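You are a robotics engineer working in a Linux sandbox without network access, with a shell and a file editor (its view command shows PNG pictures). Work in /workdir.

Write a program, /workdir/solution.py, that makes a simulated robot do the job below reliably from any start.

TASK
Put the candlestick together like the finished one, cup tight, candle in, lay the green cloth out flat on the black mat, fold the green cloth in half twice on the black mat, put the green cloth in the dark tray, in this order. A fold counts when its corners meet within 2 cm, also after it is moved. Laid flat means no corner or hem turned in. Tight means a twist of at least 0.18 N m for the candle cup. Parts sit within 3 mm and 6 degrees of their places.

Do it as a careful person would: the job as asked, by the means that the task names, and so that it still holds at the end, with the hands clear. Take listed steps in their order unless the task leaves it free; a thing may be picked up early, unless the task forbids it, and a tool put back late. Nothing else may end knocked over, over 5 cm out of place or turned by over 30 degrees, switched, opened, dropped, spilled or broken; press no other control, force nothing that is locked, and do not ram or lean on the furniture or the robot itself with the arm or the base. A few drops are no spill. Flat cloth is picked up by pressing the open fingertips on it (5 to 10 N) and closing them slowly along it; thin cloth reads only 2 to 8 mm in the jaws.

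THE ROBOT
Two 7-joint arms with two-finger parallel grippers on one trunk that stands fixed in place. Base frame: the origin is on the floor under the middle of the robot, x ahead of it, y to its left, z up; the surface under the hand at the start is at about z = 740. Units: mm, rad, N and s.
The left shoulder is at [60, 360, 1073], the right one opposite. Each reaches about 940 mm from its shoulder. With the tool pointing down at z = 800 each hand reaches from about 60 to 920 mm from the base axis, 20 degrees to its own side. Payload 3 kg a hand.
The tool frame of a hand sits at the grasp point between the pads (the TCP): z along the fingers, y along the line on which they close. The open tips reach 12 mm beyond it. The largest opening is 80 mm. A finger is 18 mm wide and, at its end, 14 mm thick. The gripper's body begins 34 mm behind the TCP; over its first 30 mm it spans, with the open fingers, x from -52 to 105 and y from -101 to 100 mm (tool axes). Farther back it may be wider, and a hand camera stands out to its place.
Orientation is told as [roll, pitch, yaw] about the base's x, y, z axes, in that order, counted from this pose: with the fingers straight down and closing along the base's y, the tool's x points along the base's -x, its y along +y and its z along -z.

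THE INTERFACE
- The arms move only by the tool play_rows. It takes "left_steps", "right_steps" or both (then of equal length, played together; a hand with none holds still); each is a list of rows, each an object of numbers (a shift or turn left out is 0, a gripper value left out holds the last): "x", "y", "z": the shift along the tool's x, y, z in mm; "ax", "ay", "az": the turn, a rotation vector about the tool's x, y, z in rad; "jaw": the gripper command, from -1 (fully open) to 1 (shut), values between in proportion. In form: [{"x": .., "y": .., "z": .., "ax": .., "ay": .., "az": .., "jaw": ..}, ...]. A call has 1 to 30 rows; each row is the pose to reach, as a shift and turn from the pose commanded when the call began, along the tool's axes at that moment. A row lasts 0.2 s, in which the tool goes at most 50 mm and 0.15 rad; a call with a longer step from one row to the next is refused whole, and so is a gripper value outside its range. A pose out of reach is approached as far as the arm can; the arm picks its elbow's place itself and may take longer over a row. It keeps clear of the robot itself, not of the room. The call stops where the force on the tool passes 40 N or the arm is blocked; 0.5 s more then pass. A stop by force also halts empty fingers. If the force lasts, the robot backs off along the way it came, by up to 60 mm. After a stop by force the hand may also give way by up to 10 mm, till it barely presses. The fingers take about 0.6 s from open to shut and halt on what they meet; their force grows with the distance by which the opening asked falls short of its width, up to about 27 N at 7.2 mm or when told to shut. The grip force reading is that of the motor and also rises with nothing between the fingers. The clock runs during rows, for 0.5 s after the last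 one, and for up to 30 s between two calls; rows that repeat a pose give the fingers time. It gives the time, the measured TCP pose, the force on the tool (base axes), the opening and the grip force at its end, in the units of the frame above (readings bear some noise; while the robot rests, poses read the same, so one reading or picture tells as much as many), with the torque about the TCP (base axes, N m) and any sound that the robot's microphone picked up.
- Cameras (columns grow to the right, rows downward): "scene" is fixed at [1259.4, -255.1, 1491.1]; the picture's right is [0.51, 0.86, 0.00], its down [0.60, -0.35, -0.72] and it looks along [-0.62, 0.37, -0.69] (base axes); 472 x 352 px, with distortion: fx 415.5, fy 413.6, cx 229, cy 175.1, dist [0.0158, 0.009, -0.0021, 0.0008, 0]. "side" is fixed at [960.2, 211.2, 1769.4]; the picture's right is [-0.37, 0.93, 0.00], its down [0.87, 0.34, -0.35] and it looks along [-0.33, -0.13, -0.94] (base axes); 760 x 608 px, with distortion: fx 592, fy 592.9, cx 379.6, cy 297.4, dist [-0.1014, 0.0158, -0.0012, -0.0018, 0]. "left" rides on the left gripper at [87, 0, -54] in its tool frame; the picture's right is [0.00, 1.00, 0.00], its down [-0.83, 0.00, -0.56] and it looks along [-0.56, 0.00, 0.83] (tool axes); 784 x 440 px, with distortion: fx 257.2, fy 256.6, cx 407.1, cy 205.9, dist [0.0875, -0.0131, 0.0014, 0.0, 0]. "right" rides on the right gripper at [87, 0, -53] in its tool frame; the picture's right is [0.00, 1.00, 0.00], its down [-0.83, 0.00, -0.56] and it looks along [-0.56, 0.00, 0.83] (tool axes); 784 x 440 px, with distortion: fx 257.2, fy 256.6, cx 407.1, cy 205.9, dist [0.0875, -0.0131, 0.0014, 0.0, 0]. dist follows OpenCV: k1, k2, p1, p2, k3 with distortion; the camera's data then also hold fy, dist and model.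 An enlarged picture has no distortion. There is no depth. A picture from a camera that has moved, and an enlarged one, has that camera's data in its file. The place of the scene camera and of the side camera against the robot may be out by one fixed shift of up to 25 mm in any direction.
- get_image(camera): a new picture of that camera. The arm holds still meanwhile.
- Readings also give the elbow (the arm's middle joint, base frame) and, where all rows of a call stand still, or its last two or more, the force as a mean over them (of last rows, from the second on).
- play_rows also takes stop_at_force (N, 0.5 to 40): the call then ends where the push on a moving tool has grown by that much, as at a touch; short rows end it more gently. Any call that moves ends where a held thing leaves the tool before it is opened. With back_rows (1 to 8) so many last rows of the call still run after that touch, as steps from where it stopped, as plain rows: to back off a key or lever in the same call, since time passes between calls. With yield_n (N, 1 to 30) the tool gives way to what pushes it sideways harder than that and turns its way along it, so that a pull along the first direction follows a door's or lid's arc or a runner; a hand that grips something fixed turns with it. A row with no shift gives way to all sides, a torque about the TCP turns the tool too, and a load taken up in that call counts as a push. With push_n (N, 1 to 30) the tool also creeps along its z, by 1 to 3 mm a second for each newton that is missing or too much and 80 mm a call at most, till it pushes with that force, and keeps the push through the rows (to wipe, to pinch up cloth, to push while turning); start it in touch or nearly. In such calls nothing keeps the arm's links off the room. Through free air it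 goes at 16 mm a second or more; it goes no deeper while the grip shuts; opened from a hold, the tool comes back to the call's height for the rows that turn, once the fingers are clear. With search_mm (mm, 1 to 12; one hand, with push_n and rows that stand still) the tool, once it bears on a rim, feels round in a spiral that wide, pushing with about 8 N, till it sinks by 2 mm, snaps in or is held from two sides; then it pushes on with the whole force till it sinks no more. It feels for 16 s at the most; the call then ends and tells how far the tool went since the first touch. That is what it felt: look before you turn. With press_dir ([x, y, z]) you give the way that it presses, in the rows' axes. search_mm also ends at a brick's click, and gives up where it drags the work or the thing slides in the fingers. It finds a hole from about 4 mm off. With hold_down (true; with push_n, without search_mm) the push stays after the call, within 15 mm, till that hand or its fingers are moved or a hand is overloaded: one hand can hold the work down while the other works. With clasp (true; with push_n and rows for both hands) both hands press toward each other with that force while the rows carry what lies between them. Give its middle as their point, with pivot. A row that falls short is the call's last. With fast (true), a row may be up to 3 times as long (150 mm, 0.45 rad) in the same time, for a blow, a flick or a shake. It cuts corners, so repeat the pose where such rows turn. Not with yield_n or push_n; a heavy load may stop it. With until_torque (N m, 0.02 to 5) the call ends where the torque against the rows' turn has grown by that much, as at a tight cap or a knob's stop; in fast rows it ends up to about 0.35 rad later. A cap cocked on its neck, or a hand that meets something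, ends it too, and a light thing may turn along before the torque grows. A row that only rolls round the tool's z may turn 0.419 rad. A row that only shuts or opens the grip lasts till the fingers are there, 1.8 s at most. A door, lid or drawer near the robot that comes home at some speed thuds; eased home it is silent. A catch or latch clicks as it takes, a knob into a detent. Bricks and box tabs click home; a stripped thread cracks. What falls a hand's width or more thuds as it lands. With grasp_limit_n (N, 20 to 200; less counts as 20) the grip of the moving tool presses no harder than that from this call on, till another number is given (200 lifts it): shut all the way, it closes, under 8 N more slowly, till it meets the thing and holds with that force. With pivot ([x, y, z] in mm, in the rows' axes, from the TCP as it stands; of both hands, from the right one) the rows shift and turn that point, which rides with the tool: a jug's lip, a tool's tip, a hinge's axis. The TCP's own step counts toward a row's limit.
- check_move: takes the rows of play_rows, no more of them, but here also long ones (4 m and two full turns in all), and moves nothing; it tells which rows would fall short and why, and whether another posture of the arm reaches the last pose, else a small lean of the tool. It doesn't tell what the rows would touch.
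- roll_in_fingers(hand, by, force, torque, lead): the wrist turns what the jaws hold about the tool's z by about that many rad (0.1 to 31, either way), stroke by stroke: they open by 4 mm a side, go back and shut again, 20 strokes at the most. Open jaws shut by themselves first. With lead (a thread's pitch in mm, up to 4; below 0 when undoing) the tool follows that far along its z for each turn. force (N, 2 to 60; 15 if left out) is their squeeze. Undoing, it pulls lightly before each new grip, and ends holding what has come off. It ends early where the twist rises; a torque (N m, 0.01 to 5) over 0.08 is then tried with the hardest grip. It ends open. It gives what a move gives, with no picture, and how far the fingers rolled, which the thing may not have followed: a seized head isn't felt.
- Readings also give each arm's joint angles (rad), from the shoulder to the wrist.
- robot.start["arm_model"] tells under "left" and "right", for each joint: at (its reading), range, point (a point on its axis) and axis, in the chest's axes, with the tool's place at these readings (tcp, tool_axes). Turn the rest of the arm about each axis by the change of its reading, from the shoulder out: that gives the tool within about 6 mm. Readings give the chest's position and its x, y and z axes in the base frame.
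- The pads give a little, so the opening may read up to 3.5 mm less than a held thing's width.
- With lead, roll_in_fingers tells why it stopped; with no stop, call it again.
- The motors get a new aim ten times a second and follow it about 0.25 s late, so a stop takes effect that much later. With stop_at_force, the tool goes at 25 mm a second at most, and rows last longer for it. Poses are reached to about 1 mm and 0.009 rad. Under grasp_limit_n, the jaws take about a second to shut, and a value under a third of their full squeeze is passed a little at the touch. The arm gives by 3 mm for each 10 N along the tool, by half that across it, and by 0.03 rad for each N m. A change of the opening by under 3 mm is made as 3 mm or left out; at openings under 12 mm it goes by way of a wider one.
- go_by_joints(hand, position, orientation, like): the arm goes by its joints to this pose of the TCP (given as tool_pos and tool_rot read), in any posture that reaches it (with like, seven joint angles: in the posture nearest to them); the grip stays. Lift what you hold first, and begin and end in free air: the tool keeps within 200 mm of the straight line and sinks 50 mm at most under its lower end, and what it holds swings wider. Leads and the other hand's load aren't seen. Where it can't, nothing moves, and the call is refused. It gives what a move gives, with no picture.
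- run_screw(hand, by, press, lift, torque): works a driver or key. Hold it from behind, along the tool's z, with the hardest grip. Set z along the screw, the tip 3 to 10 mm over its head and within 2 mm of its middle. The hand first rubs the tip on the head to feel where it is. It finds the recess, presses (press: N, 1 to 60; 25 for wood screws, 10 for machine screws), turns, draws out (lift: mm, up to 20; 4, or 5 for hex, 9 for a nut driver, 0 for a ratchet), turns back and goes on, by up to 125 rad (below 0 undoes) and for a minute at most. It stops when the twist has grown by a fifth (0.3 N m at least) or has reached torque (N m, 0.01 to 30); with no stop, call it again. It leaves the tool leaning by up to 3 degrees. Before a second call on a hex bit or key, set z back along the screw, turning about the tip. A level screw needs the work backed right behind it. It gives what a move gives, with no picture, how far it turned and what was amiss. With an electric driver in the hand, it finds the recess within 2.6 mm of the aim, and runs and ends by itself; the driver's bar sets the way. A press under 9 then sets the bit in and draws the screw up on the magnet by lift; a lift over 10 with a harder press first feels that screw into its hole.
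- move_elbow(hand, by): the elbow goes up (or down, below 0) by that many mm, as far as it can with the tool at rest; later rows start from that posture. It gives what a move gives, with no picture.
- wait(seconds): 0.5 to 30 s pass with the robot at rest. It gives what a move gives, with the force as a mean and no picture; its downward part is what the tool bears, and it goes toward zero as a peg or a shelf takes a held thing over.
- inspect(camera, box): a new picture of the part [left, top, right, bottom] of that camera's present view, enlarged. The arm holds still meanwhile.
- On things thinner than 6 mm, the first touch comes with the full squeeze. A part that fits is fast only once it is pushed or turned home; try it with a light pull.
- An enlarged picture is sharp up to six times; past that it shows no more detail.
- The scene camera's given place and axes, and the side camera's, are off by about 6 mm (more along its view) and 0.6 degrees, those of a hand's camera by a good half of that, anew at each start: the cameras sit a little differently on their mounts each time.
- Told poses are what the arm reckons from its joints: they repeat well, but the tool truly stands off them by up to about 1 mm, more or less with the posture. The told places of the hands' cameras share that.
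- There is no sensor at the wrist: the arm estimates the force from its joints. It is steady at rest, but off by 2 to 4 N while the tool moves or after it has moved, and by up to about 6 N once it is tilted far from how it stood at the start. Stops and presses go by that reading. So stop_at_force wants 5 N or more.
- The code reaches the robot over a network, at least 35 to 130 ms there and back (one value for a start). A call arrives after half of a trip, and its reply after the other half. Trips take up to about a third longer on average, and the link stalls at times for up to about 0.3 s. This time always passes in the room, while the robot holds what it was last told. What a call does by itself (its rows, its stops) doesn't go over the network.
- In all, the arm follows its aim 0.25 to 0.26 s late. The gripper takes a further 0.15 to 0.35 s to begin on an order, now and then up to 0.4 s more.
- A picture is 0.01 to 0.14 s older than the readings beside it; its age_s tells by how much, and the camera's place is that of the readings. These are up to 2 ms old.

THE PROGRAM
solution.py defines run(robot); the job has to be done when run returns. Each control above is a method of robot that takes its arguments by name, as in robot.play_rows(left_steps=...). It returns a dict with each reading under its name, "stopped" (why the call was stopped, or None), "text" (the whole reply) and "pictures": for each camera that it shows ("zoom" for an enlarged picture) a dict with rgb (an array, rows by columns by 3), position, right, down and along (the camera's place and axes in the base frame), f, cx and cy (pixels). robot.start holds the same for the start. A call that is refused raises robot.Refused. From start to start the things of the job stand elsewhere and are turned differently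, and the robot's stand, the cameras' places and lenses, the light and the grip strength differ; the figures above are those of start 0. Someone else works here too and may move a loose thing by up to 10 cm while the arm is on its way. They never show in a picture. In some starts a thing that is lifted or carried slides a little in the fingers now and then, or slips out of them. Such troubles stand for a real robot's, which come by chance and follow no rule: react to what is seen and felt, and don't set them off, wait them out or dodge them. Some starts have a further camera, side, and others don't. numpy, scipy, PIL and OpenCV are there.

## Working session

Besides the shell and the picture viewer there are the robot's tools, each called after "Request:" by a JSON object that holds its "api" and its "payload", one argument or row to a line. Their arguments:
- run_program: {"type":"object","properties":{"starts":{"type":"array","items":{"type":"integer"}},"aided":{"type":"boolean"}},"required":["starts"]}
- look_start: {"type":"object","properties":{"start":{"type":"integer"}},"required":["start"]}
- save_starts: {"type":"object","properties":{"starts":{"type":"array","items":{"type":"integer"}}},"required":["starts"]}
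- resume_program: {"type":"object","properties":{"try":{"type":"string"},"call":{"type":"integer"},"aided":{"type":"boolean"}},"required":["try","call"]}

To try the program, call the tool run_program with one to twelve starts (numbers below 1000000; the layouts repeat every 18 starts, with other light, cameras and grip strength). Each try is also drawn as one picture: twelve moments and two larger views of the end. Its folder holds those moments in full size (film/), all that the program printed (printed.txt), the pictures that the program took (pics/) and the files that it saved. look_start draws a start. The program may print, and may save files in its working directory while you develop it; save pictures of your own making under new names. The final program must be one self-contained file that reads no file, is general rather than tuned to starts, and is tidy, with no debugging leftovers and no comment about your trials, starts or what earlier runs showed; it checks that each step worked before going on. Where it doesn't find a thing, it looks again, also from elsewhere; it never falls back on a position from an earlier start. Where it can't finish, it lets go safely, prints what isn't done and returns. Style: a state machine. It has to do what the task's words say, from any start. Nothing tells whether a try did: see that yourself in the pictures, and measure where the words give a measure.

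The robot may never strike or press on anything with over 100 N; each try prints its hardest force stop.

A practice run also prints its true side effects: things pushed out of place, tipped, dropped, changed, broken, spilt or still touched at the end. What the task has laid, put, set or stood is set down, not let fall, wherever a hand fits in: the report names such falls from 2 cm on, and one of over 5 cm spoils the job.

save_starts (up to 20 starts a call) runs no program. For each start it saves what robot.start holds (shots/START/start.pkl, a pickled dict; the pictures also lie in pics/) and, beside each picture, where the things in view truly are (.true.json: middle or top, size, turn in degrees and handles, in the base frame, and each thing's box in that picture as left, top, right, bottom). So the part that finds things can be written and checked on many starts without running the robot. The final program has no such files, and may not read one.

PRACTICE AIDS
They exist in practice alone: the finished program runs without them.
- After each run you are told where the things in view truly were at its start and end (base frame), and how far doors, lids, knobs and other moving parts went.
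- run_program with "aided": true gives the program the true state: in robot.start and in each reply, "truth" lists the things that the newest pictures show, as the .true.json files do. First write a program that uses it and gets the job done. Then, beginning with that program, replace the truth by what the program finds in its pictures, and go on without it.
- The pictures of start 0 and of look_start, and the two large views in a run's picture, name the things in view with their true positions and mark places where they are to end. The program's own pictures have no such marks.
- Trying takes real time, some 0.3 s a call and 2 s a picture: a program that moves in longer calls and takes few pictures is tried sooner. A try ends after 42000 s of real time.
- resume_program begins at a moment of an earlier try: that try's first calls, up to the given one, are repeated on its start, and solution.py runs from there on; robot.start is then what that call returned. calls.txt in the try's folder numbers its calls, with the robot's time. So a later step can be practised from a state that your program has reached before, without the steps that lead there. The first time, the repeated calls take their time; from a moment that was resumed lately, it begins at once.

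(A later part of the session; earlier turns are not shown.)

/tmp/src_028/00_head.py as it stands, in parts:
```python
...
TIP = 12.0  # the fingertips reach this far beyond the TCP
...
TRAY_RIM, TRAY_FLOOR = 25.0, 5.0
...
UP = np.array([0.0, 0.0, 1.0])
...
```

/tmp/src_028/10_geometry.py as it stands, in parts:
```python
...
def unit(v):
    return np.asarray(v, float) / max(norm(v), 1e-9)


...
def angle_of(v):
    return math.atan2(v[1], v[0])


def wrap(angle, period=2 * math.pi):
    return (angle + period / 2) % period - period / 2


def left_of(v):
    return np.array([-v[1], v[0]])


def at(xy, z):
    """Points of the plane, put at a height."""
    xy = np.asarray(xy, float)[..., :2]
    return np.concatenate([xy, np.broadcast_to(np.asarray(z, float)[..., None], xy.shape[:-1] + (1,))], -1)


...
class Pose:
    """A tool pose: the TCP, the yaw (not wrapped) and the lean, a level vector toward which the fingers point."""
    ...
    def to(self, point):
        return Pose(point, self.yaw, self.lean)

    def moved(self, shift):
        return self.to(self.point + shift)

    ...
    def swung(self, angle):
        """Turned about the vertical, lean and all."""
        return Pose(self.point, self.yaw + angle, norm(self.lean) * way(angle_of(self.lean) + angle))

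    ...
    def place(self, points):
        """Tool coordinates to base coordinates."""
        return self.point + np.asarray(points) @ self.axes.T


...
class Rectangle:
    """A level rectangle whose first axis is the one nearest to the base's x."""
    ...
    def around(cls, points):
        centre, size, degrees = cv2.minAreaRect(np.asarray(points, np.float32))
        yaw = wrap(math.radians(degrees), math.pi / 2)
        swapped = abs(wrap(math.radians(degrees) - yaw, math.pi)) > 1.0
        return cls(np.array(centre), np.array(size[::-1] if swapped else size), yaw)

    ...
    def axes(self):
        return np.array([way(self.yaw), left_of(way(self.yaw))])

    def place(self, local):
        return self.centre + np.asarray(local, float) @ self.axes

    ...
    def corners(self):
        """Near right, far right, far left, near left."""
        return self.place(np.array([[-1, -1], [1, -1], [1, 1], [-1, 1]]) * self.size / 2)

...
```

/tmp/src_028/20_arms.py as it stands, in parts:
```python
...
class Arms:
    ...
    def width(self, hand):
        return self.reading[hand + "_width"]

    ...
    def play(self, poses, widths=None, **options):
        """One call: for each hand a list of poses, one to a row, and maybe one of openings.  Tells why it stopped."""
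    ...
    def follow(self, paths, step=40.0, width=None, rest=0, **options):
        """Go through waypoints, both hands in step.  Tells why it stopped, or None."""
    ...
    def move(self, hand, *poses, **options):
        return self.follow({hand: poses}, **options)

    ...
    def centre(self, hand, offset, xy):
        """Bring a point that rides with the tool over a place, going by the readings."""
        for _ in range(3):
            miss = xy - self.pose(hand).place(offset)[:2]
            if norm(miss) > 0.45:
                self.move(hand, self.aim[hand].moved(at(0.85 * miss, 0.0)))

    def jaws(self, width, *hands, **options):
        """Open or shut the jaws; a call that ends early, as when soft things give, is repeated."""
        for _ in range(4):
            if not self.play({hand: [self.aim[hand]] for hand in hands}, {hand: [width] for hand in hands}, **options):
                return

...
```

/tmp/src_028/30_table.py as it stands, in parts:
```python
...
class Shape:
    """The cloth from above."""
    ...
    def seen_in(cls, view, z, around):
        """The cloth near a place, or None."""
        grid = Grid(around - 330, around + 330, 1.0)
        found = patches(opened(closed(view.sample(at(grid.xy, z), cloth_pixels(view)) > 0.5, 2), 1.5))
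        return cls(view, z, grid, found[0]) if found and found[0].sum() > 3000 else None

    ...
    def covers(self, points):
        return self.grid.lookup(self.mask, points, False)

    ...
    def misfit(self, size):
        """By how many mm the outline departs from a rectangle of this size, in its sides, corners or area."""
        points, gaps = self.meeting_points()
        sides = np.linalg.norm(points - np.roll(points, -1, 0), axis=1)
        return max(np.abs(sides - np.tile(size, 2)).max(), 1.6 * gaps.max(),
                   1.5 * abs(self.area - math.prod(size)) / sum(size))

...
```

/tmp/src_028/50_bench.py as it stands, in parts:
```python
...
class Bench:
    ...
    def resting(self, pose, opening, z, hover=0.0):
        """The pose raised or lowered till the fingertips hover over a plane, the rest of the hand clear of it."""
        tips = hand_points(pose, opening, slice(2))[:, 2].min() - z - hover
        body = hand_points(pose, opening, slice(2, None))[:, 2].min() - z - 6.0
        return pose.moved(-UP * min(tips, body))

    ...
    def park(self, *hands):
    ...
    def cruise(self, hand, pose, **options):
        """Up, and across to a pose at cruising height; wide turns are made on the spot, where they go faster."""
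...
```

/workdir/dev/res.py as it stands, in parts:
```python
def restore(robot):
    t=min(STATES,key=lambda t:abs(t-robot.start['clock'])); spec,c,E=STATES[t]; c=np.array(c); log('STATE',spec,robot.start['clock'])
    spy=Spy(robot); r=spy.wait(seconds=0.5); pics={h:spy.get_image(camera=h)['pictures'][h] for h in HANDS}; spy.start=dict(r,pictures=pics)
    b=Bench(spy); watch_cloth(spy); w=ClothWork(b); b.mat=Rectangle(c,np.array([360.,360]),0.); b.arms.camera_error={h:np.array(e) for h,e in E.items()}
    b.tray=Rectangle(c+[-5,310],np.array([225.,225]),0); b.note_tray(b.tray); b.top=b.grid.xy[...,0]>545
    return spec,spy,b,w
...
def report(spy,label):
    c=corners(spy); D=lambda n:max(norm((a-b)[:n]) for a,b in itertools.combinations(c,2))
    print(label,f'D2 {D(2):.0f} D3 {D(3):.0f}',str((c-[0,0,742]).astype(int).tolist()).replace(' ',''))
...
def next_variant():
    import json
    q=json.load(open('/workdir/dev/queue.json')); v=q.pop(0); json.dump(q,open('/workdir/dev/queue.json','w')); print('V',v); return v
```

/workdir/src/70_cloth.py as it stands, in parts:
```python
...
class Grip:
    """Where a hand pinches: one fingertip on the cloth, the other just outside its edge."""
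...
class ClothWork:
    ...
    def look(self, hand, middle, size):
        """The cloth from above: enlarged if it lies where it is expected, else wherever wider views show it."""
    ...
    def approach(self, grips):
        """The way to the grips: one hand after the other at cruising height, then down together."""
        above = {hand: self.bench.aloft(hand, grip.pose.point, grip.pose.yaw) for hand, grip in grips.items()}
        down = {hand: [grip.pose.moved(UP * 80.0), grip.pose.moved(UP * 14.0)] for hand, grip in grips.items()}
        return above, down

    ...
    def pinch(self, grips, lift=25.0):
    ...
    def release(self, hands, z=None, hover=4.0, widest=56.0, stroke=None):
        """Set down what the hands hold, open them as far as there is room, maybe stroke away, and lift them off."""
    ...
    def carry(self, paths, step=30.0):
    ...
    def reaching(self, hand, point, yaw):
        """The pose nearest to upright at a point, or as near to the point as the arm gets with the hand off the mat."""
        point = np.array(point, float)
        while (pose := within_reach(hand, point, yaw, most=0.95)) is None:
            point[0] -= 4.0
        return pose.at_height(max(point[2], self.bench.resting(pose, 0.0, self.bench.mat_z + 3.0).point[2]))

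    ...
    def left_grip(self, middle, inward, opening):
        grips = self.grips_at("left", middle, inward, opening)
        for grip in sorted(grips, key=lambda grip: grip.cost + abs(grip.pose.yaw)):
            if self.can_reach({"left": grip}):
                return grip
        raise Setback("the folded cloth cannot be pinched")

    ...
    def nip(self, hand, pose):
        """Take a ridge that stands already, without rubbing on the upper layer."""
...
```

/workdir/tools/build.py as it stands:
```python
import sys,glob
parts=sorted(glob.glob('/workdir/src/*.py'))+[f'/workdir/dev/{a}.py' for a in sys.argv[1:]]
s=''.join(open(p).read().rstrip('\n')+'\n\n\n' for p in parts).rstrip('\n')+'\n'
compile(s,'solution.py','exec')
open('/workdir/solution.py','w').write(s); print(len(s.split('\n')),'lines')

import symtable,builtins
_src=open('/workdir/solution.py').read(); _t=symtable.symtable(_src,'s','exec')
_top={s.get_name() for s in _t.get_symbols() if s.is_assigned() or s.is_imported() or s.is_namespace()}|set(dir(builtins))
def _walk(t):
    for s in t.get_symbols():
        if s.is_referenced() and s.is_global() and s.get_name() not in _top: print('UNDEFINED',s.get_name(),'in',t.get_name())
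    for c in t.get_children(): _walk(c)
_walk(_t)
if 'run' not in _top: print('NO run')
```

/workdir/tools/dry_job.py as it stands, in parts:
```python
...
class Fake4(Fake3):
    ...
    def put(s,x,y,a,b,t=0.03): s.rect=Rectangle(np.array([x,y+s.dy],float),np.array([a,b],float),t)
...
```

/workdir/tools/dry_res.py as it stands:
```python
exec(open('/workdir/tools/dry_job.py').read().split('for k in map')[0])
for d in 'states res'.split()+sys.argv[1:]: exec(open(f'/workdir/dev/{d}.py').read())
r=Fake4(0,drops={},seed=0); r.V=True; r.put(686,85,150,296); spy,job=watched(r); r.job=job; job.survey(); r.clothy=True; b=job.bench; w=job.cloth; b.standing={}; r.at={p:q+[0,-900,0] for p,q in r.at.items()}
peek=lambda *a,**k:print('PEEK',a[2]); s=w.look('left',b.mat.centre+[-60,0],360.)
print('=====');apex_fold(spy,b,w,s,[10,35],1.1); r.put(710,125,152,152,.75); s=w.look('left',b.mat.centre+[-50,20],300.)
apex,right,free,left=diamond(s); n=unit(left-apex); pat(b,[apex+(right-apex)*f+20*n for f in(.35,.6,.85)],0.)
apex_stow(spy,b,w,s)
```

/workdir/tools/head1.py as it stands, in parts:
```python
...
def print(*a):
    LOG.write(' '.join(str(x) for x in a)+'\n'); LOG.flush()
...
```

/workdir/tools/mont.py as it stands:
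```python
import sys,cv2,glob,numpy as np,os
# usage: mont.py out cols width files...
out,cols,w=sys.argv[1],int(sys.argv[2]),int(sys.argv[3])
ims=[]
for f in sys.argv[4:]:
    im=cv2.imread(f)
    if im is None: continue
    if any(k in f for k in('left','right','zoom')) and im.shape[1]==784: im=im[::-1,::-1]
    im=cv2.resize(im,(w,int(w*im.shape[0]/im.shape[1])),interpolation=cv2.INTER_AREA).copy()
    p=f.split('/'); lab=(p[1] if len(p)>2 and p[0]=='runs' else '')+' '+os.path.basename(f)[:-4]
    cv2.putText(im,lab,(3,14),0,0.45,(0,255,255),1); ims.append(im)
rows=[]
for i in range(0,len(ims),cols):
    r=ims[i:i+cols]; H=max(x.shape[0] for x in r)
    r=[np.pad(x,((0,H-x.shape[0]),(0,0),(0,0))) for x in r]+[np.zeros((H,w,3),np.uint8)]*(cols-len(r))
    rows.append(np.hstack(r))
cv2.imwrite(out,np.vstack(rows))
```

Request:
{"api": "resume_program", "payload": {
  "try": "029_start41",
  "call": 85,
  "aided": true
}}

```text
start 41: the program ran to its end; ended at 281 s after 75 calls; force stops 0; side effects: none; picture: runs/031_start41/film.png
truly, at the start (base frame, mm): candlestick foot middle [792.0, -161.0, 810.0], turned -88.0 degrees; brass ball middle [597.0, -129.0, 753.0], turned -91.0 degrees; brass stem middle [744.0, -265.0, 765.0], turned -63.0 degrees; brass collar middle [886.0, -165.0, 748.0], turned -97.0 degrees; drip pan middle [641.0, -238.0, 748.0], turned -123.0 degrees; red candle middle [935.0, -218.0, 790.0], turned -104.0 degrees; candle cup middle [819.0, -266.0, 758.0], turned -153.0 degrees; green cloth middle [759.0, 109.0, 764.0], its own corners [[753.0, 122.0, 743.0], [726.0, 14.0, 744.0], [723.0, 123.0, 762.0], [767.0, 234.0, 743.0]], 20% lying open; black mat top [760.0, 90.0, 742.0], turned -90.0 degrees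; dark tray top [755.0, 400.0, 745.0], turned -90.0 degrees; mallet rest middle [700.0, -382.0, 768.0], turned -90.0 degrees; gong post middle [850.0, -382.0, 857.0], turned -90.0 degrees; mallet rest middle [700.0, -438.0, 768.0], turned -90.0 degrees; red crest middle [772.0, -410.0, 771.0], turned -90.0 degrees; gong post middle [850.0, -438.0, 857.0], turned -90.0 degrees; drilled parts block middle [775.0, -410.0, 751.0], turned -90.0 degrees
truly, at the end (base frame, mm): candlestick foot middle [611.0, -345.0, 810.0], turned -88.0 degrees; brass ball middle [597.0, -129.0, 753.0], turned -91.0 degrees; brass stem middle [744.0, -265.0, 765.0], turned -63.0 degrees; brass collar middle [886.0, -165.0, 748.0], turned -97.0 degrees; drip pan middle [641.0, -238.0, 748.0], turned -123.0 degrees; red candle middle [935.0, -218.0, 790.0], turned -104.0 degrees; candle cup middle [819.0, -266.0, 758.0], turned -153.0 degrees; green cloth middle [777.0, 416.0, 752.0], its own corners [[718.0, 334.0, 751.0], [710.0, 350.0, 748.0], [692.0, 370.0, 749.0], [729.0, 328.0, 748.0]], 25% lying open; black mat top [760.0, 90.0, 742.0], turned -90.0 degrees; dark tray top [755.0, 400.0, 745.0], turned -90.0 degrees; dark tray middle [755.0, 400.0, 752.0], turned -90.0 degrees; mallet rest middle [700.0, -382.0, 768.0], turned -90.0 degrees; mallet rest middle [700.0, -438.0, 768.0], turned -90.0 degrees; folded blue t-shirt middle [728.0, 657.0, 771.0], turned -89.0 degrees; red crest middle [772.0, -410.0, 771.0], turned -90.0 degrees; gong post middle [850.0, -382.0, 857.0], turned -90.0 degrees
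V {'fold': [[15], 0.75], 'pat': 1, 'stow': 1}
strip D2 300 D3 300 [[616,-61,1],[618,-58,3],[614,239,2],[617,236,1]]
widths [4.1]
out w3.9,31.5 D2 52 D3 54 [[476,125,43],[473,128,50],[517,156,56],[492,110,43]]
in w3.9,31.5 D2 46 D3 46 [[555,147,5],[563,156,5],[576,173,1],[558,131,-1]]
packet m22 D2 46 D3 46 [[600,152,7],[608,162,7],[620,178,1],[602,136,1]]
patted m19 D2 46 D3 46 [[601,150,7],[609,160,6],[620,177,1],[604,134,1]]
stow pinch w3.9,31.5 D2 47 D3 47 [[629,142,7],[635,151,6],[645,171,1],[629,127,1]]
stow up w3.9,31.5 D2 55 D3 55 [[688,116,48],[683,132,55],[706,157,44],[696,103,48]]
stow in w3.7,31.5 D2 57 D3 57 [[718,335,9],[710,350,6],[692,370,7],[730,328,5]]
tray m33 D2 56 D3 56 [[718,334,9],[710,350,6],[692,370,7],[729,328,6]]
```

Request:
{"api": "resume_program", "payload": {
  "try": "029_start41",
  "call": 85,
  "aided": true
}}

```text
start 41: the program ran to its end; ended at 243 s after 49 calls; force stops 0; side effects: none; picture: runs/032_start41/film.png
truly, at the start (base frame, mm): candlestick foot middle [792.0, -161.0, 810.0], turned -88.0 degrees; brass ball middle [597.0, -129.0, 753.0], turned -91.0 degrees; brass stem middle [744.0, -265.0, 765.0], turned -63.0 degrees; brass collar middle [886.0, -165.0, 748.0], turned -97.0 degrees; drip pan middle [641.0, -238.0, 748.0], turned -123.0 degrees; red candle middle [935.0, -218.0, 790.0], turned -104.0 degrees; candle cup middle [819.0, -266.0, 758.0], turned -153.0 degrees; green cloth middle [759.0, 109.0, 764.0], its own corners [[753.0, 122.0, 743.0], [726.0, 14.0, 744.0], [723.0, 123.0, 762.0], [767.0, 234.0, 743.0]], 20% lying open; black mat top [760.0, 90.0, 742.0], turned -90.0 degrees; dark tray top [755.0, 400.0, 745.0], turned -90.0 degrees; mallet rest middle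 [700.0, -382.0, 768.0], turned -90.0 degrees; gong post middle [850.0, -382.0, 857.0], turned -90.0 degrees; mallet rest middle [700.0, -438.0, 768.0], turned -90.0 degrees; red crest middle [772.0, -410.0, 771.0], turned -90.0 degrees; gong post middle [850.0, -438.0, 857.0], turned -90.0 degrees; drilled parts block middle [775.0, -410.0, 751.0], turned -90.0 degrees
truly, at the end (base frame, mm): candlestick foot middle [611.0, -345.0, 810.0], turned -88.0 degrees; brass ball middle [597.0, -129.0, 753.0], turned -91.0 degrees; brass stem middle [744.0, -265.0, 765.0], turned -63.0 degrees; brass collar middle [886.0, -165.0, 748.0], turned -97.0 degrees; drip pan middle [641.0, -238.0, 748.0], turned -123.0 degrees; red candle middle [935.0, -218.0, 790.0], turned -104.0 degrees; candle cup middle [819.0, -266.0, 758.0], turned -153.0 degrees; green cloth middle [709.0, 125.0, 746.0], its own corners [[610.0, 133.0, 749.0], [618.0, 149.0, 747.0], [615.0, 156.0, 743.0], [610.0, 138.0, 744.0]], 28% lying open; black mat top [760.0, 90.0, 742.0], turned -90.0 degrees; dark tray top [755.0, 400.0, 745.0], turned -90.0 degrees; mallet rest middle [700.0, -382.0, 768.0], turned -90.0 degrees; mallet rest middle [700.0, -438.0, 768.0], turned -90.0 degrees; red crest middle [772.0, -410.0, 771.0], turned -90.0 degrees; gong post middle [850.0, -382.0, 857.0], turned -90.0 degrees; gong post middle [850.0, -438.0, 857.0], turned -90.0 degrees; drilled parts block middle [775.0, -410.0, 751.0], turned -90.0 degrees
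V {'fold': [[10, 35], 0.5], 'pat': 1}
strip D2 300 D3 300 [[616,-61,1],[618,-58,3],[614,239,2],[617,236,1]]
widths [4.4, 4.8]
out w4.8,31.5 D2 27 D3 27 [[511,118,63],[509,137,71],[520,143,65],[514,123,63]]
in w4.8,31.5 D2 24 D3 25 [[568,134,7],[574,148,4],[574,157,1],[569,139,2]]
packet m22 D2 23 D3 24 [[609,134,7],[617,149,5],[615,156,1],[610,138,2]]
patted m23 D2 24 D3 24 [[610,133,7],[618,149,5],[615,156,1],[610,138,2]]
```

Request:
{"api": "resume_program", "payload": {
  "try": "029_start41",
  "call": 85,
  "aided": true
}}

```text
start 41: the program ran to its end; ended at 212 s after 38 calls; force stops 0; side effects: polish cloth on the floor; picture: runs/033_start41/film.png
truly, at the start (base frame, mm): candlestick foot middle [792.0, -161.0, 810.0], turned -88.0 degrees; brass ball middle [597.0, -129.0, 753.0], turned -91.0 degrees; brass stem middle [744.0, -265.0, 765.0], turned -63.0 degrees; brass collar middle [886.0, -165.0, 748.0], turned -97.0 degrees; drip pan middle [641.0, -238.0, 748.0], turned -123.0 degrees; red candle middle [935.0, -218.0, 790.0], turned -104.0 degrees; candle cup middle [819.0, -266.0, 758.0], turned -153.0 degrees; green cloth middle [759.0, 109.0, 764.0], its own corners [[753.0, 122.0, 743.0], [726.0, 14.0, 744.0], [723.0, 123.0, 762.0], [767.0, 234.0, 743.0]], 20% lying open; black mat top [760.0, 90.0, 742.0], turned -90.0 degrees; dark tray top [755.0, 400.0, 745.0], turned -90.0 degrees; mallet rest middle [700.0, -382.0, 768.0], turned -90.0 degrees; gong post middle [850.0, -382.0, 857.0], turned -90.0 degrees; mallet rest middle [700.0, -438.0, 768.0], turned -90.0 degrees; red crest middle [772.0, -410.0, 771.0], turned -90.0 degrees; gong post middle [850.0, -438.0, 857.0], turned -90.0 degrees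; drilled parts block middle [775.0, -410.0, 751.0], turned -90.0 degrees
truly, at the end (base frame, mm): candlestick foot middle [611.0, -345.0, 810.0], turned -88.0 degrees; brass ball middle [597.0, -129.0, 753.0], turned -91.0 degrees; brass stem middle [744.0, -265.0, 765.0], turned -63.0 degrees; brass collar middle [886.0, -165.0, 748.0], turned -97.0 degrees; drip pan middle [641.0, -238.0, 748.0], turned -123.0 degrees; red candle middle [935.0, -218.0, 790.0], turned -104.0 degrees; candle cup middle [819.0, -266.0, 758.0], turned -153.0 degrees; green cloth middle [530.0, 104.0, 17.0], its own corners [[498.0, 78.0, 1.0], [498.0, 90.0, 2.0], [505.0, 122.0, 1.0], [508.0, 81.0, 1.0]], 22% lying open; black mat top [760.0, 90.0, 742.0], turned -90.0 degrees; dark tray top [755.0, 400.0, 745.0], turned -90.0 degrees; dark tray middle [755.0, 400.0, 752.0], turned -90.0 degrees
V {'fold': [[7], 1.1], 'pat': 1}
strip D2 300 D3 300 [[616,-61,1],[618,-58,3],[614,239,2],[617,236,1]]
widths [4.1]
out w3.9,31.5 D2 26 D3 26 [[512,87,41],[512,92,47],[534,100,39],[516,88,41]]
in w3.9,31.5 D2 17 D3 17 [[522,79,-108],[524,92,-104],[534,91,-112],[527,78,-109]]
stance(x,(str,float))]); r=f(self,*a,**k); after(self,a,r); return r
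                                                                  ~^^^^^^^^^^^^^
  File "solution.py", line 1791, in look
    raise Setback("the green cloth is not to be seen")
<run_path>.Setback: the green cloth is not to be seen
```

```bash
cd /workdir; python tools/mont.py view/a.png 4 400 $(for r in 031 032 033; do ls runs/${r}_start41/snap_01.png runs/${r}_start41/top_0[123].png; done)
```

```text
ls: cannot access 'runs/033_start41/top_0[123].png': No such file or directory
```

View /workdir/view/a.png

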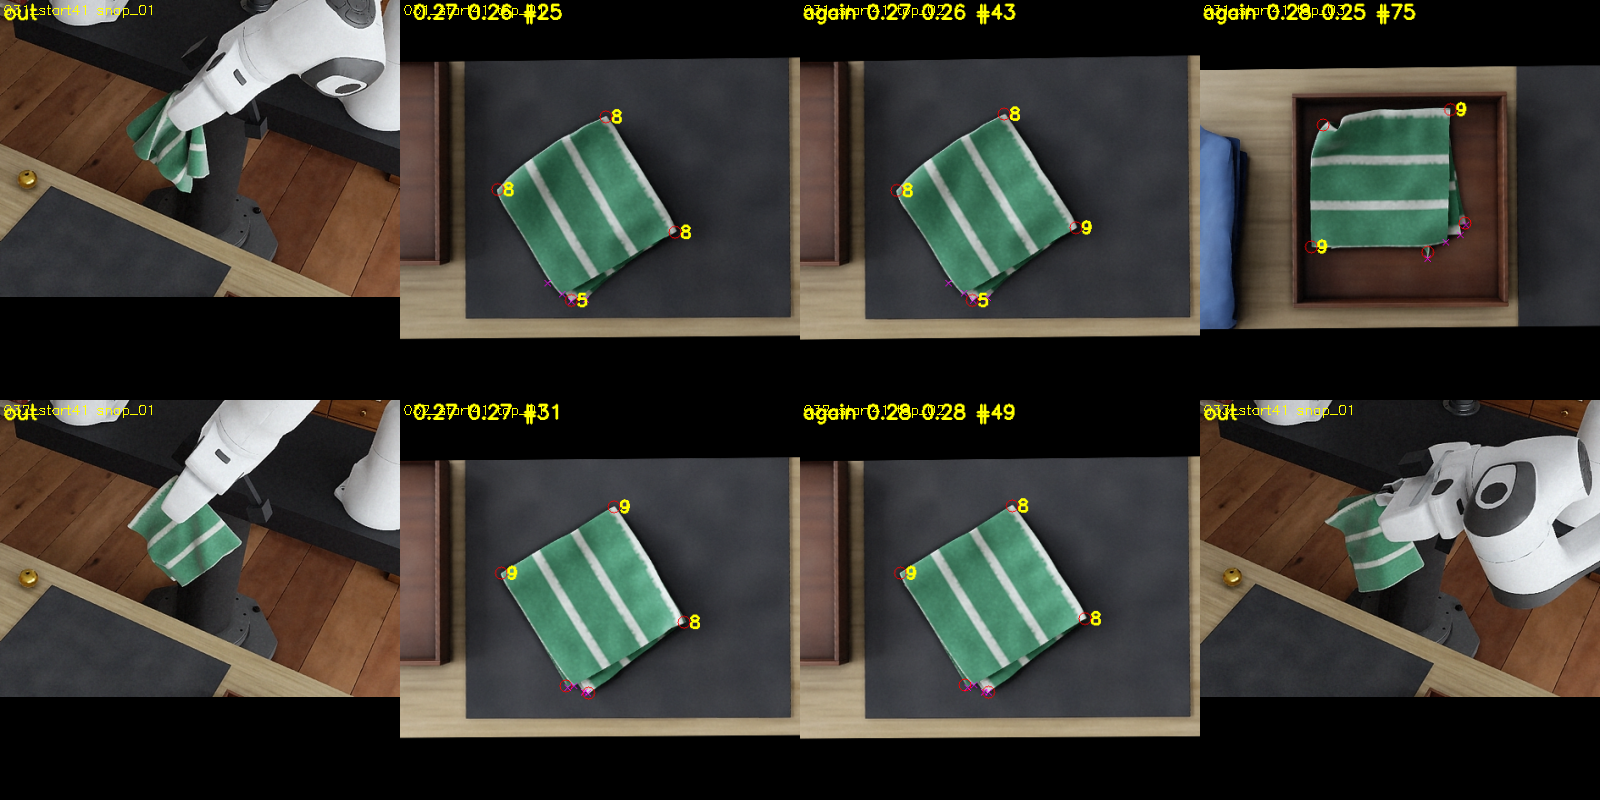

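```bash
cd /workdir; grep -n "#1[0-9]\|#2[0-3]" runs/033_start41/log.txt | cut -c1-330; cat src/20_arms.py
```

```text
13:  #10 play_rows {'push_n': 7.0, 'grasp_limit_n': 200.0} t=180.6 rt=79 |l n7 [752.7, 87.1, 756.0] [-0.002, -0.005, -0.014] F[-0.6, 0.4, 7.2] T[-0.02, 0.06, -0.02] w4.1 g9.6
14:  #11 play_rows {} t=181.3 rt=84 |l n1 [752.7, 87.1, 756.0] [-0.002, -0.005, -0.014] F[-0.5, 0.4, 7.3] T[-0.01, 0.08, 0.01] w4.1 g10.2
15:  #12 play_rows {} t=182.1 rt=89 |l n1 [751.4, 88.1, 763.1] [0.0, -0.002, -0.014] F[-0.5, -0.2, -0.7] T[0.07, 0.03, -0.23] w4.1 g9.5
18:  #13 play_rows {} t=186.1 rt=115 |l n13 [681.9, 88.5, 981.5] [-0.003, -1.098, -0.009] F[0.4, -0.9, 1.1] T[0.05, 0.16, 0.04] w4.1 g10.0
19:  #14 play_rows {} t=187.5 rt=125 |l n26 [662.9, 91.8, 983.8] [0.009, -1.074, -0.185] F[0.4, -1.0, 1.0] T[0.08, 0.23, 0.05] w4.1 g9.8 >> left hand out of reach, approached as far as the arm can: row 4 (row 4: joint 6 at its end (1 is at the shoulder); short by 7.0 mm and 0.052 rad)
20:  #15 play_rows {} t=192.2 rt=155 |l n20 [506.9, 124.3, 981.3] [0.012, -1.091, -1.522] F[1.3, -0.8, 1.0] T[0.24, 0.28, -0.17] w3.9 g9.4
21:  #16 play_rows {} t=192.9 rt=159 |l n1 [506.8, 124.0, 981.3] [0.011, -1.091, -1.522] F[1.4, -1.0, 0.9] T[0.24, 0.29, -0.18] w3.9 g8.9 >> left hand out of reach, approached as far as the arm can: row 1 (row 1: joint 5, 6 at its end (1 is at the shoulder); short by 6.0 mm and 0.07 rad)
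22:  #17 get_image {'camera': 'scene'} t=192.9 rt=160
23:  #18 inspect {'camera': 'scene', 'box': [164, 39, 385, 204]} t=192.9 rt=161
24:  #19 play_rows {} t=195.6 rt=180 |l n20 [526.1, 123.0, 832.3] [0.011, -1.058, -1.569] F[1.0, -0.3, 0.9] T[0.2, 0.39, -0.16] w3.9 g9.3 >> left hand out of reach, approached as far as the arm can: row 10 (row 10: joint 5, 6 at its end (1 is at the shoulder); short by 11.0 mm and 0.017 rad)
25:  #20 inspect {'camera': 'scene', 'box': [162, 62, 375, 221]} t=195.6 rt=181
26:  #21 play_rows {} t=196.4 rt=187 |l n13 [535.0, 122.9, 830.6] [0.017, -1.046, -1.565] F[0.6, -0.4, 0.9] T[0.22, 0.18, -0.08] w3.9 g9.5 >> left hand out of reach, approached as far as the arm can: row 1 (row 1: joint 5, 6 at its end (1 is at the shoulder); short by 11.0 mm and 0.017 rad)
27:  #22 play_rows {} t=197.4 rt=194 |l n2 [534.5, 123.4, 816.6] [0.019, -1.045, -1.567] F[0.3, -0.5, 1.0] T[0.11, 0.27, -0.03] w3.9 g9.1
28:  #23 play_rows {} t=198.6 rt=201 |l n1 [534.8, 123.6, 816.3] [0.019, -1.045, -1.566] F[0.4, -0.5, 1.0] T[0.2, 0.25, -0.04] w32.0 g0.0
# ---------------------------------------------------------------------------------------------------------------
# The arms
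# ---------------------------------------------------------------------------------------------------------------

class Arms:
    """Moves the hands through poses given in the base frame, and takes pictures."""

    ROWS_PER_CALL = 30
    TURN_PER_ROW = 0.135
    ROLL_PER_ROW = 0.38

    def __init__(self, robot):
        self.robot = robot
        self.reading = robot.start
        self.fell_short = False
        self.camera_error = {hand: np.zeros(6) for hand in HANDS}
        self.aim = {hand: self.pose(hand) for hand in HANDS}
        self.unsure = dict.fromkeys(HANDS, False)

    def pose(self, hand):
        """The measured pose; the last joint tells how far the wrist is wound up."""
        point = self.reading[hand + "_tool_pos"]
        axes = Rotation.from_euler("xyz", self.reading[hand + "_tool_rot"]).as_matrix() @ FINGERS_DOWN
        wound = self.reading[hand + "_joint angles"][6]
        return Pose.from_axes(point, axes, heading(hand, point) + (wound if hand == "left" else -wound))

    def width(self, hand):
        return self.reading[hand + "_width"]

    def force(self, hand):
        return np.array(self.reading[hand + "_ft_force"], float)

    def twist(self, hand):
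        return self.reading[hand + "_torque"][2]

    def row(self, hand, pose, width):
        start = self.aim[hand]
        shift = start.axes.T @ (pose.point - start.point)
        turn = Rotation.from_matrix(start.axes.T @ pose.axes).as_rotvec()
        if norm(pose.lean - start.lean) < 1e-9:
            turn = np.array([0.0, 0.0, start.yaw - pose.yaw])
        elif abs(pose.yaw - start.yaw) > math.pi:
            turn *= 1 - 2 * math.pi / norm(turn)
        row = dict(zip(("x", "y", "z", "ax", "ay", "az"), map(float, np.r_[shift, turn])))
        if width is not None:
            row["jaw"] = float(np.clip(1 - width / 40, -1, 1))
        return row

    def play(self, poses, widths=None, **options):
        """One call: for each hand a list of poses, one to a row, and maybe one of openings.  Tells why it stopped."""
        steps = {hand + "_steps": [self.row(hand, pose, widths[hand][i] if widths else None)
                                   for i, pose in enumerate(rows)] for hand, rows in poses.items()}
        before = dict(self.aim)
        self.reading = self.robot.play_rows(**steps, **options)
        stopped = self.reading["stopped"]
        self.fell_short = "out of reach" in self.reading["text"]
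        for hand, rows in poses.items():
            self.track_aim(hand, [before[hand]] + rows, stopped, "push_n" in options)
        return stopped

    def track_aim(self, hand, rows, stopped, pushed):
        """Rows count from the commanded pose, which is not told: follow it from the rows and the readings.

        A push leaves it deeper than the hand is; by how much shows after the next move through free air."""
        measured = self.pose(hand)
        free = norm(self.force(hand)) < 7.0
        if stopped or pushed or self.fell_short:
            self.aim[hand], self.unsure[hand] = measured, pushed and not stopped
        elif self.unsure[hand] and free and norm(rows[-1].point - rows[0].point) > 10.0:
            self.aim[hand], self.unsure[hand] = measured, False
        else:
            astray = norm(measured.point - rows[-1].point) > 4.0 or rows[-1].angle_to(measured) > 0.05
            self.aim[hand] = rows[-1].blend(measured, free * (0.6 if astray else 0.25))

    def follow(self, paths, step=40.0, width=None, rest=0, **options):
        """Go through waypoints, both hands in step.  Tells why it stopped, or None."""
        rows = {hand: [] for hand in paths}
        here = {hand: self.aim[hand] for hand in paths}
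        for leg in zip(*paths.values()):
            goals = dict(zip(paths, leg))
            count = max(self.rows_needed(here[hand], goals[hand], step) for hand in paths)
            for hand in paths:
                rows[hand] += [here[hand].blend(goals[hand], (i + 1) / count) for i in range(count)]
            here = goals
        rows = {hand: poses + poses[-1:] * rest for hand, poses in rows.items()}
        total = len(next(iter(rows.values())))
        first = 0
        while first < total:
            last = self.end_of_call(rows, first, total)
            part = {hand: poses[first:last] for hand, poses in rows.items()}
            widths = None if width is None else {hand: [width] * (last - first) for hand in paths}
            if any(self.rows_needed(self.aim[hand], part[hand][0], 46.0, 0.148) > 1 for hand in paths):
                stopped = self.follow({hand: part[hand][:1] for hand in paths}, min(step, 30.0), width, **options)
                last = first + 1
            else:
                stopped = self.play(part, widths, **options)
            if stopped:
                return stopped
            first = last
        return None

    def rows_needed(self, start, goal, step, turn=TURN_PER_ROW):
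        only_rolls = norm(goal.point - start.point) < 1e-6 and norm(goal.lean - start.lean) < 1e-9
        turns = start.angle_to(goal) / (self.ROLL_PER_ROW + 1e-6 if only_rolls else turn)
        return max(1, math.ceil(max(norm(goal.point - start.point) / step, turns) - 1e-6))

    def end_of_call(self, rows, first, total):
        """A call takes 30 rows and well under half a turn."""
        last = first + 1
        while last < min(total, first + self.ROWS_PER_CALL) and all(
                self.aim[hand].angle_to(poses[last]) < 2.9 for hand, poses in rows.items()):
            last += 1
        return last

    def can_follow(self, paths):
        """Whether the robot reckons that it can go through these waypoints."""
        rows = {hand: [] for hand in paths}
        here = {hand: self.aim[hand] for hand in paths}
        for leg in zip(*paths.values()):
            goals = dict(zip(paths, leg))
            count = max(self.rows_needed(here[hand], goals[hand], 600.0, 1.2) for hand in paths)
            for hand in paths:
                rows[hand] += [self.row(hand, here[hand].blend(goals[hand], (i + 1) / count), None)
                               for i in range(count)]
            here = goals
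        try:
            reply = self.robot.check_move(**{hand + "_steps": steps for hand, steps in rows.items()})
        except self.robot.Refused:
            return False
        return "would fall short" not in reply["text"]

    def move(self, hand, *poses, **options):
        return self.follow({hand: poses}, **options)

    def roll(self, hand, angle, per_row=ROLL_PER_ROW, **options):
        """Turn a hand about its own axis, in one call."""
        count = max(1, math.ceil(abs(angle) / per_row))
        return self.play({hand: [self.aim[hand].turned(angle * (k + 1) / count) for k in range(count)]}, **options)

    def centre(self, hand, offset, xy):
        """Bring a point that rides with the tool over a place, going by the readings."""
        for _ in range(3):
            miss = xy - self.pose(hand).place(offset)[:2]
            if norm(miss) > 0.45:
                self.move(hand, self.aim[hand].moved(at(0.85 * miss, 0.0)))

    def jaws(self, width, *hands, **options):
        """Open or shut the jaws; a call that ends early, as when soft things give, is repeated."""
        for _ in range(4):
            if not self.play({hand: [self.aim[hand]] for hand in hands}, {hand: [width] for hand in hands}, **options):
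                return

    def wait(self, seconds):
        self.reading = self.robot.wait(seconds=seconds)

    def view(self, picture, camera):
        view = View(picture, camera).correct(self.camera_error[camera])
        for hand in HANDS:
            solids = hand_skin(4 * round(self.width(hand) / 4))
            for points in solids[:3] if hand == camera else solids:
                view.paint(view.hidden, self.pose(hand).place(points))
        margin = 2 * int(view.focal[0] / 60) + 1
        view.hidden = cv2.dilate(view.hidden, np.ones((margin, margin), np.uint8))
        return view

    def look(self, camera):
        return self.view(self.robot.get_image(camera=camera)["pictures"][camera], camera)

    def lens(self, hand):
        """The hand's camera as it stands now, without a new picture."""
        start = self.robot.start
        view = View(start["pictures"][hand], hand)
        axes = Rotation.from_euler("xyz", start[hand + "_tool_rot"]).as_matrix() @ FINGERS_DOWN
        pose = self.pose(hand)
        view.told_position = pose.place(axes.T @ (view.told_position - start[hand + "_tool_pos"]))
        view.told_axes = pose.axes @ axes.T @ view.told_axes
        return view.correct(self.camera_error[hand])

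    def zoom(self, hand, points):
        """An enlarged picture from the hand's camera that takes in these points."""
        lens = self.lens(hand)
        pixels = np.clip(lens.project(points).reshape(-1, 2), 0, lens.size)
        low, high = pixels.min(0), pixels.max(0)
        size = lens.size * np.clip(np.max((high - low) / lens.size), 1 / 6, 0.95)
        corner = np.clip((low + high - size) / 2, 0, lens.size - size)
        box = [int(v) for v in np.r_[corner, corner + size]]
        return self.view(self.robot.inspect(camera=hand, box=box)["pictures"]["zoom"], hand)
```

```bash
cd /workdir; cat > dev/r30.py <<'E'
def apex_fold(spy,b,w,s,insets,lean,pre=0.,opening=46.,slant=0.):
    a=b.arms; z=b.mat_z; c=np.array(s.corners()); middle=c.mean(0); away=unit(c[[1,2]].sum(0)-c[[0,3]].sum(0))
    edge=next(d for d in range(120) if not s.covers(middle+d*away)); place=lambda d:middle+(edge-d)*away; apex=place(insets[0]); y=angle_of(away)
    tipped=lambda d,l,h:b.resting(Pose(at(place(d)+TIP*math.sin(l)*away,0.),y,l*away),0.,z,h)
    g=Grip(tipped(insets[0],-pre*(len(insets)==1),0.),left_of(away),opening,0.); w.pinch({'left':g},12. if len(insets)==1 else 10.); ws=[a.width('left')]
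    for d in insets[1:]:
        a.jaws(54.,'left'); apex=place(d); w.nip('left',tipped(d,-pre*(d==insets[-1]),4.)); ws.append(a.width('left')); w.carry({'left':[a.aim['left'].moved(UP*6)]},6.)
    print('widths',ws)
    def P(label,size=300.,dz=60): peek(spy,b,label,a.aim['left'].point-[30,0,dz],size)
    L=lambda f:(-pre+f*(lean+pre))*away
    w.carry({'left':[Pose(at(apex-5*away,z+70),y,L(.25)),Pose(at(apex-25*away,z+140),y,L(.75)),Pose(at(apex-70*away,z+230),y,L(1))]},20.)
    out=w.before_table; line=b.mat.centre[1]+55; end=b.mat.centre[0]+20-.6*insets[-1]
    pose=lambda x,h,l=lean:Pose((x,line+slant*(x-end),z+h),-math.pi/2,(0,-l))
    here=a.aim['left']; w.carry({'left':[here.swung(-k*.39).to(here.point+(pose(out,230).point-here.point)*k/4) for k in(1,2,3)]+[pose(out,230)]},30.); P('out',330,100)
    w.carry({'left':[pose(out,95),pose(out+110,75),pose(end-50,58,min(lean,.8)),pose(end,40,min(lean,.7))]},20.)
    assert not a.fell_short
    w.release(['left'],hover=15.,widest=32.)
def diamond(s):
    r=Rectangle.around(s.outline); c=r.corners(); return [c[np.argmax(c@unit(d))] for d in([1,.5],[.5,-1],[-1,-.5],[-.5,1])]
def anchored(b,w,g,lift=25.,press=7.,n=10):
    a=b.arms; above,down=w.approach({'left':g}); b.cruise('left',above['left'],width=g.opening); a.follow(down)
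    a.move('left',g.pose.moved(UP*5),step=10.); sh=np.r_[np.ones(4),np.linspace(1,0,n+1)[1:]]; p=a.aim['left']
    a.play({'left':[p.moved(at(g.inward*(1-x)*(g.opening-5)/2,0.)) for x in sh]},{'left':sh*g.opening},push_n=press,grasp_limit_n=200.)
    a.jaws(0.,'left'); a.move('left',a.aim['left'].moved(UP*lift),step=13.)
def stow(spy,b,w,s,opening=50.,share=.5,outside=5.):
    a=b.arms; z=b.mat_z; tray=b.tray; apex,right,free,left=diamond(s); inward=left_of(unit(left-apex))
    def P(label,size=300.,dz=60): peek(spy,b,label,a.aim['left'].point-[0,50,dz],size)
    e=apex+share*(left-apex); e=e+inward*next(d for d in range(-10,60) if s.covers(e+d*inward))
    g=w.left_grip(e+(opening/2-outside)*inward,inward,opening); anchored(b,w,g); P('stow pinch',220,dz=10)
    yaw=g.pose.yaw+wrap(angle_of(-tray.axes[1])-angle_of(inward)); rim=-tray.size[1]/2; end=rim+40+146-(opening-outside)
    for stops in(((rim-25.,62.),(rim+45.,62.)),((end-20,45.),(end,34.))):
        w.carry({'left':[w.reaching('left',at(tray.place([0.,along]),z+h),yaw) for along,h in stops]},15.)
    P('stow in',260,10)
    w.release(['left'],z=b.table_z+TRAY_FLOOR,hover=16.,widest=24.,stroke=at(20.*tray.axes[1],10.))
def run(robot):
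    v=next_variant(); spec,spy,b,w=restore(robot); a=b.arms; b.park('right')
    s=Shape.seen_in(a.look('left'),746.,b.mat.centre); report(spy,'strip')
    try:
        apex_fold(spy,b,w,s,*v['fold'])
        s=w.look('left',b.mat.centre+[-50,30],300.); report(spy,f'packet m{s.misfit((152,152)):.0f}')
        if v.get('stow'):
            stow(spy,b,w,s,*v['stow']); s=w.look('left',b.tray.centre,280.); report(spy,f'tray m{s.misfit((152,152)):.0f}')
    except Exception: print(_tb.format_exc()[-300:])
E
python - <<'E'
s=open('tools/dry_res.py').read().split("print('=====')")[0]
s+='''print('=====');apex_fold(spy,b,w,s,[10,35],.8,.3); r.put(710,125,152,152,.5); s=w.look('left',b.mat.centre+[-50,20],300.)
stow(spy,b,w,s)
'''
open('tools/dry_res.py','w').write(s)
E
python tools/build.py lib dbg states res r30
cd /tmp/w; timeout 200 python /workdir/tools/dry_res.py r30 2>&1 | sed -n '/=====/,$p' | cut -c1-150
```

```text
2610 lines
=====
   l [ 626.   90. 1054.] -0.27 [0.4 0. ] w 46 low 294 room 30
   l [ 753.   87. 1058.] 0.03 [0. 0.] w 46 low 304 room 30
   l [753.  87. 766.] 0.03 [0. 0.] w 46 low 12 room 30
   l [753.  87. 757.] 0.03 [0. 0.] w 46 low 3 room 30
   l [753.  87. 757.] 0.03 [0. 0.] w 2 low 3 room 30
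   l [753.  87. 757.] 0.03 [0. 0.] w 2 low 3 room 30
   l [753.  87. 767.] 0.03 [0. 0.] w 2 low 13 room 30
   l [753.  87. 767.] 0.03 [0. 0.] w 54 low 13 room 30
   l [724.  86. 768.] 0.03 [-0.3 -0. ] w 54 low 12 room 30
   l [724.  86. 758.] 0.03 [-0.3 -0. ] w 54 low 2 room 30
   l [724.  86. 758.] 0.03 [-0.3 -0. ] w 2 low 2 room 30
   l [724.  86. 758.] 0.03 [-0.3 -0. ] w 2 low 2 room 30
   l [724.  86. 764.] 0.03 [-0.3 -0. ] w 2 low 8 room 30
widths [2.5, 2.5]
   l [658.  84. 970.] 0.03 [0.8 0. ] w 2 low 183 room 30
   l [501. 145. 970.] -1.57 [ 0.  -0.8] w 2 low 183 room 30
PEEK out
   l [759. 145. 780.] -1.57 [ 0.  -0.7] w 2 low 4 room 5
   l [759. 145. 780.] -1.57 [ 0.  -0.7] w 2 low 4 room 5
   l [759. 145. 780.] -1.57 [ 0.  -0.7] w 32 low 4 room 5
   l [759. 145. 835.] -1.57 [ 0.  -0.7] w 32 low 59 room 30
   l [ 759.  145. 1058.] -1.57 [ 0.  -0.7] w 32 low 282 room 30
   l [ 636.  110. 1054.] -3.14 [ 0.4 -0. ] w 80 low 297 room 30
   l [ 759.  151. 1058.] -1.07 [0. 0.] w 50 low 304 room 30
   l [759. 151. 766.] -1.07 [0. 0.] w 50 low 12 room 30
   l [759. 151. 757.] -1.07 [0. 0.] w 50 low 3 room 30
   l [739. 141. 757.] -1.07 [0. 0.] w 2 low 3 room 30
   l [739. 141. 757.] -1.07 [0. 0.] w 2 low 3 room 30
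   l [739. 141. 782.] -1.07 [0. 0.] w 2 low 28 room 30
PEEK stow pinch
   l [756. 325. 802.] 0.0 [0. 0.] w 2 low 48 room 25
   l [756. 421. 774.] 0.0 [0. 0.] w 2 low 20 room 30
PEEK stow in
   l [756. 421. 771.] 0.0 [0. 0.] w 2 low 17 room 30
   l [756. 421. 771.] 0.0 [0. 0.] w 24 low 17 room 30
   l [756. 441. 836.] 0.0 [0. 0.] w 24 low 82 room 30
   l [ 756.  441. 1058.] 0.0 [0. 0.] w 24 low 304 room 30
```

```bash
cd /workdir; echo '[{"fold":[[10,35],0.8,0.15],"stow":[50]},{"fold":[[7],0.8,0.5]},{"fold":[[10,35,60],0.7]}]' > dev/queue.json
```

```text
(no output)
```

Request:
{"api": "resume_program", "payload": {
  "try": "029_start41",
  "call": 85,
  "aided": true
}}

```text
start 41: the program ran to its end; ended at 247 s after 46 calls; force stops 0; side effects: none; picture: runs/034_start41/film.png
truly, at the start (base frame, mm): candlestick foot middle [792.0, -161.0, 810.0], turned -88.0 degrees; brass ball middle [597.0, -129.0, 753.0], turned -91.0 degrees; brass stem middle [744.0, -265.0, 765.0], turned -63.0 degrees; brass collar middle [886.0, -165.0, 748.0], turned -97.0 degrees; drip pan middle [641.0, -238.0, 748.0], turned -123.0 degrees; red candle middle [935.0, -218.0, 790.0], turned -104.0 degrees; candle cup middle [819.0, -266.0, 758.0], turned -153.0 degrees; green cloth middle [759.0, 109.0, 764.0], its own corners [[753.0, 122.0, 743.0], [726.0, 14.0, 744.0], [723.0, 123.0, 762.0], [767.0, 234.0, 743.0]], 20% lying open; black mat top [760.0, 90.0, 742.0], turned -90.0 degrees; dark tray top [755.0, 400.0, 745.0], turned -90.0 degrees; mallet rest middle [700.0, -382.0, 768.0], turned -90.0 degrees; gong post middle [850.0, -382.0, 857.0], turned -90.0 degrees; mallet rest middle [700.0, -438.0, 768.0], turned -90.0 degrees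; red crest middle [772.0, -410.0, 771.0], turned -90.0 degrees; gong post middle [850.0, -438.0, 857.0], turned -90.0 degrees; drilled parts block middle [775.0, -410.0, 751.0], turned -90.0 degrees
truly, at the end (base frame, mm): candlestick foot middle [611.0, -345.0, 810.0], turned -88.0 degrees; brass ball middle [597.0, -129.0, 753.0], turned -91.0 degrees; brass stem middle [744.0, -265.0, 765.0], turned -63.0 degrees; brass collar middle [886.0, -165.0, 748.0], turned -97.0 degrees; drip pan middle [641.0, -238.0, 748.0], turned -123.0 degrees; red candle middle [935.0, -218.0, 790.0], turned -104.0 degrees; candle cup middle [819.0, -266.0, 758.0], turned -153.0 degrees; green cloth middle [755.0, 377.0, 750.0], its own corners [[687.0, 300.0, 754.0], [685.0, 332.0, 752.0], [683.0, 303.0, 746.0], [686.0, 301.0, 748.0]], 28% lying open; black mat top [760.0, 90.0, 742.0], turned -90.0 degrees; dark tray top [755.0, 400.0, 745.0], turned -90.0 degrees; dark tray middle [755.0, 400.0, 752.0], turned -90.0 degrees; mallet rest middle [700.0, -382.0, 768.0], turned -90.0 degrees; mallet rest middle [700.0, -438.0, 768.0], turned -90.0 degrees; folded blue t-shirt middle [728.0, 657.0, 771.0], turned -89.0 degrees; red crest middle [772.0, -410.0, 771.0], turned -90.0 degrees; gong post middle [850.0, -382.0, 857.0], turned -90.0 degrees
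V {'fold': [[10, 35], 0.8, 0.15], 'stow': [50]}
strip D2 300 D3 300 [[616,-61,1],[618,-58,3],[614,239,2],[617,236,1]]
widths [4.4, 4.8]
out w4.6,31.5 D2 26 D3 30 [[486,89,64],[478,91,73],[494,112,58],[490,96,60]]
packet m13 D2 16 D3 17 [[612,109,9],[619,123,7],[615,124,1],[614,114,3]]
stow pinch w3.0,31.5 D2 30 D3 31 [[601,104,9],[621,127,7],[603,119,1],[603,109,3]]
stow in w3.0,31.5 D2 33 D3 33 [[687,300,12],[685,333,10],[682,303,4],[686,302,6]]
tray m17 D2 32 D3 32 [[687,300,12],[685,332,10],[683,303,4],[686,301,6]]
```

Request:
{"api": "resume_program", "payload": {
  "try": "029_start41",
  "call": 85,
  "aided": true
}}

```text
start 41: the program ran to its end; ended at 172 s after 7 calls; force stops 0; side effects: none; picture: runs/035_start41/film.png
truly, at the start (base frame, mm): candlestick foot middle [792.0, -161.0, 810.0], turned -88.0 degrees; brass ball middle [597.0, -129.0, 753.0], turned -91.0 degrees; brass stem middle [744.0, -265.0, 765.0], turned -63.0 degrees; brass collar middle [886.0, -165.0, 748.0], turned -97.0 degrees; drip pan middle [641.0, -238.0, 748.0], turned -123.0 degrees; red candle middle [935.0, -218.0, 790.0], turned -104.0 degrees; candle cup middle [819.0, -266.0, 758.0], turned -153.0 degrees; green cloth middle [759.0, 109.0, 764.0], its own corners [[753.0, 122.0, 743.0], [726.0, 14.0, 744.0], [723.0, 123.0, 762.0], [767.0, 234.0, 743.0]], 20% lying open; black mat top [760.0, 90.0, 742.0], turned -90.0 degrees; dark tray top [755.0, 400.0, 745.0], turned -90.0 degrees; mallet rest middle [700.0, -382.0, 768.0], turned -90.0 degrees; gong post middle [850.0, -382.0, 857.0], turned -90.0 degrees; mallet rest middle [700.0, -438.0, 768.0], turned -90.0 degrees; red crest middle [772.0, -410.0, 771.0], turned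 -90.0 degrees; gong post middle [850.0, -438.0, 857.0], turned -90.0 degrees; drilled parts block middle [775.0, -410.0, 751.0], turned -90.0 degrees
truly, at the end (base frame, mm): candlestick foot middle [611.0, -345.0, 810.0], turned -88.0 degrees; brass ball middle [597.0, -129.0, 753.0], turned -91.0 degrees; brass stem middle [744.0, -265.0, 765.0], turned -63.0 degrees; brass collar middle [886.0, -165.0, 748.0], turned -97.0 degrees; drip pan middle [641.0, -238.0, 748.0], turned -123.0 degrees; red candle middle [935.0, -218.0, 790.0], turned -104.0 degrees; candle cup middle [819.0, -266.0, 758.0], turned -153.0 degrees; green cloth middle [683.0, 87.0, 745.0], its own corners [[616.0, -61.0, 743.0], [618.0, -58.0, 745.0], [614.0, 239.0, 744.0], [617.0, 236.0, 743.0]], 52% lying open; black mat top [760.0, 90.0, 742.0], turned -90.0 degrees; dark tray top [755.0, 400.0, 745.0], turned -90.0 degrees; mallet rest middle [700.0, -382.0, 768.0], turned -90.0 degrees; finished candlestick middle [1055.0, -40.0, 863.0], turned -90.0 degrees; dark tray middle [755.0, 400.0, 752.0], turned -90.0 degrees; mallet rest middle [700.0, -438.0, 768.0], turned -90.0 degrees; red crest middle [772.0, -410.0, 771.0], turned -90.0 degrees; gong post middle [850.0, -382.0, 857.0], turned -90.0 degrees
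V {'fold': [[7], 0.8, 0.5]}
strip D2 300 D3 300 [[616,-61,1],[618,-58,3],[614,239,2],[617,236,1]]
(str,float))]); r=f(self,*a,**k); after(self,a,r); return r
                                                                  ~^^^^^^^^^^^^^
  File "solution.py", line 1859, in pinch
    raise Setback("the way down to the cloth was blocked")
<run_path>.Setback: the way down to the cloth was blocked
```

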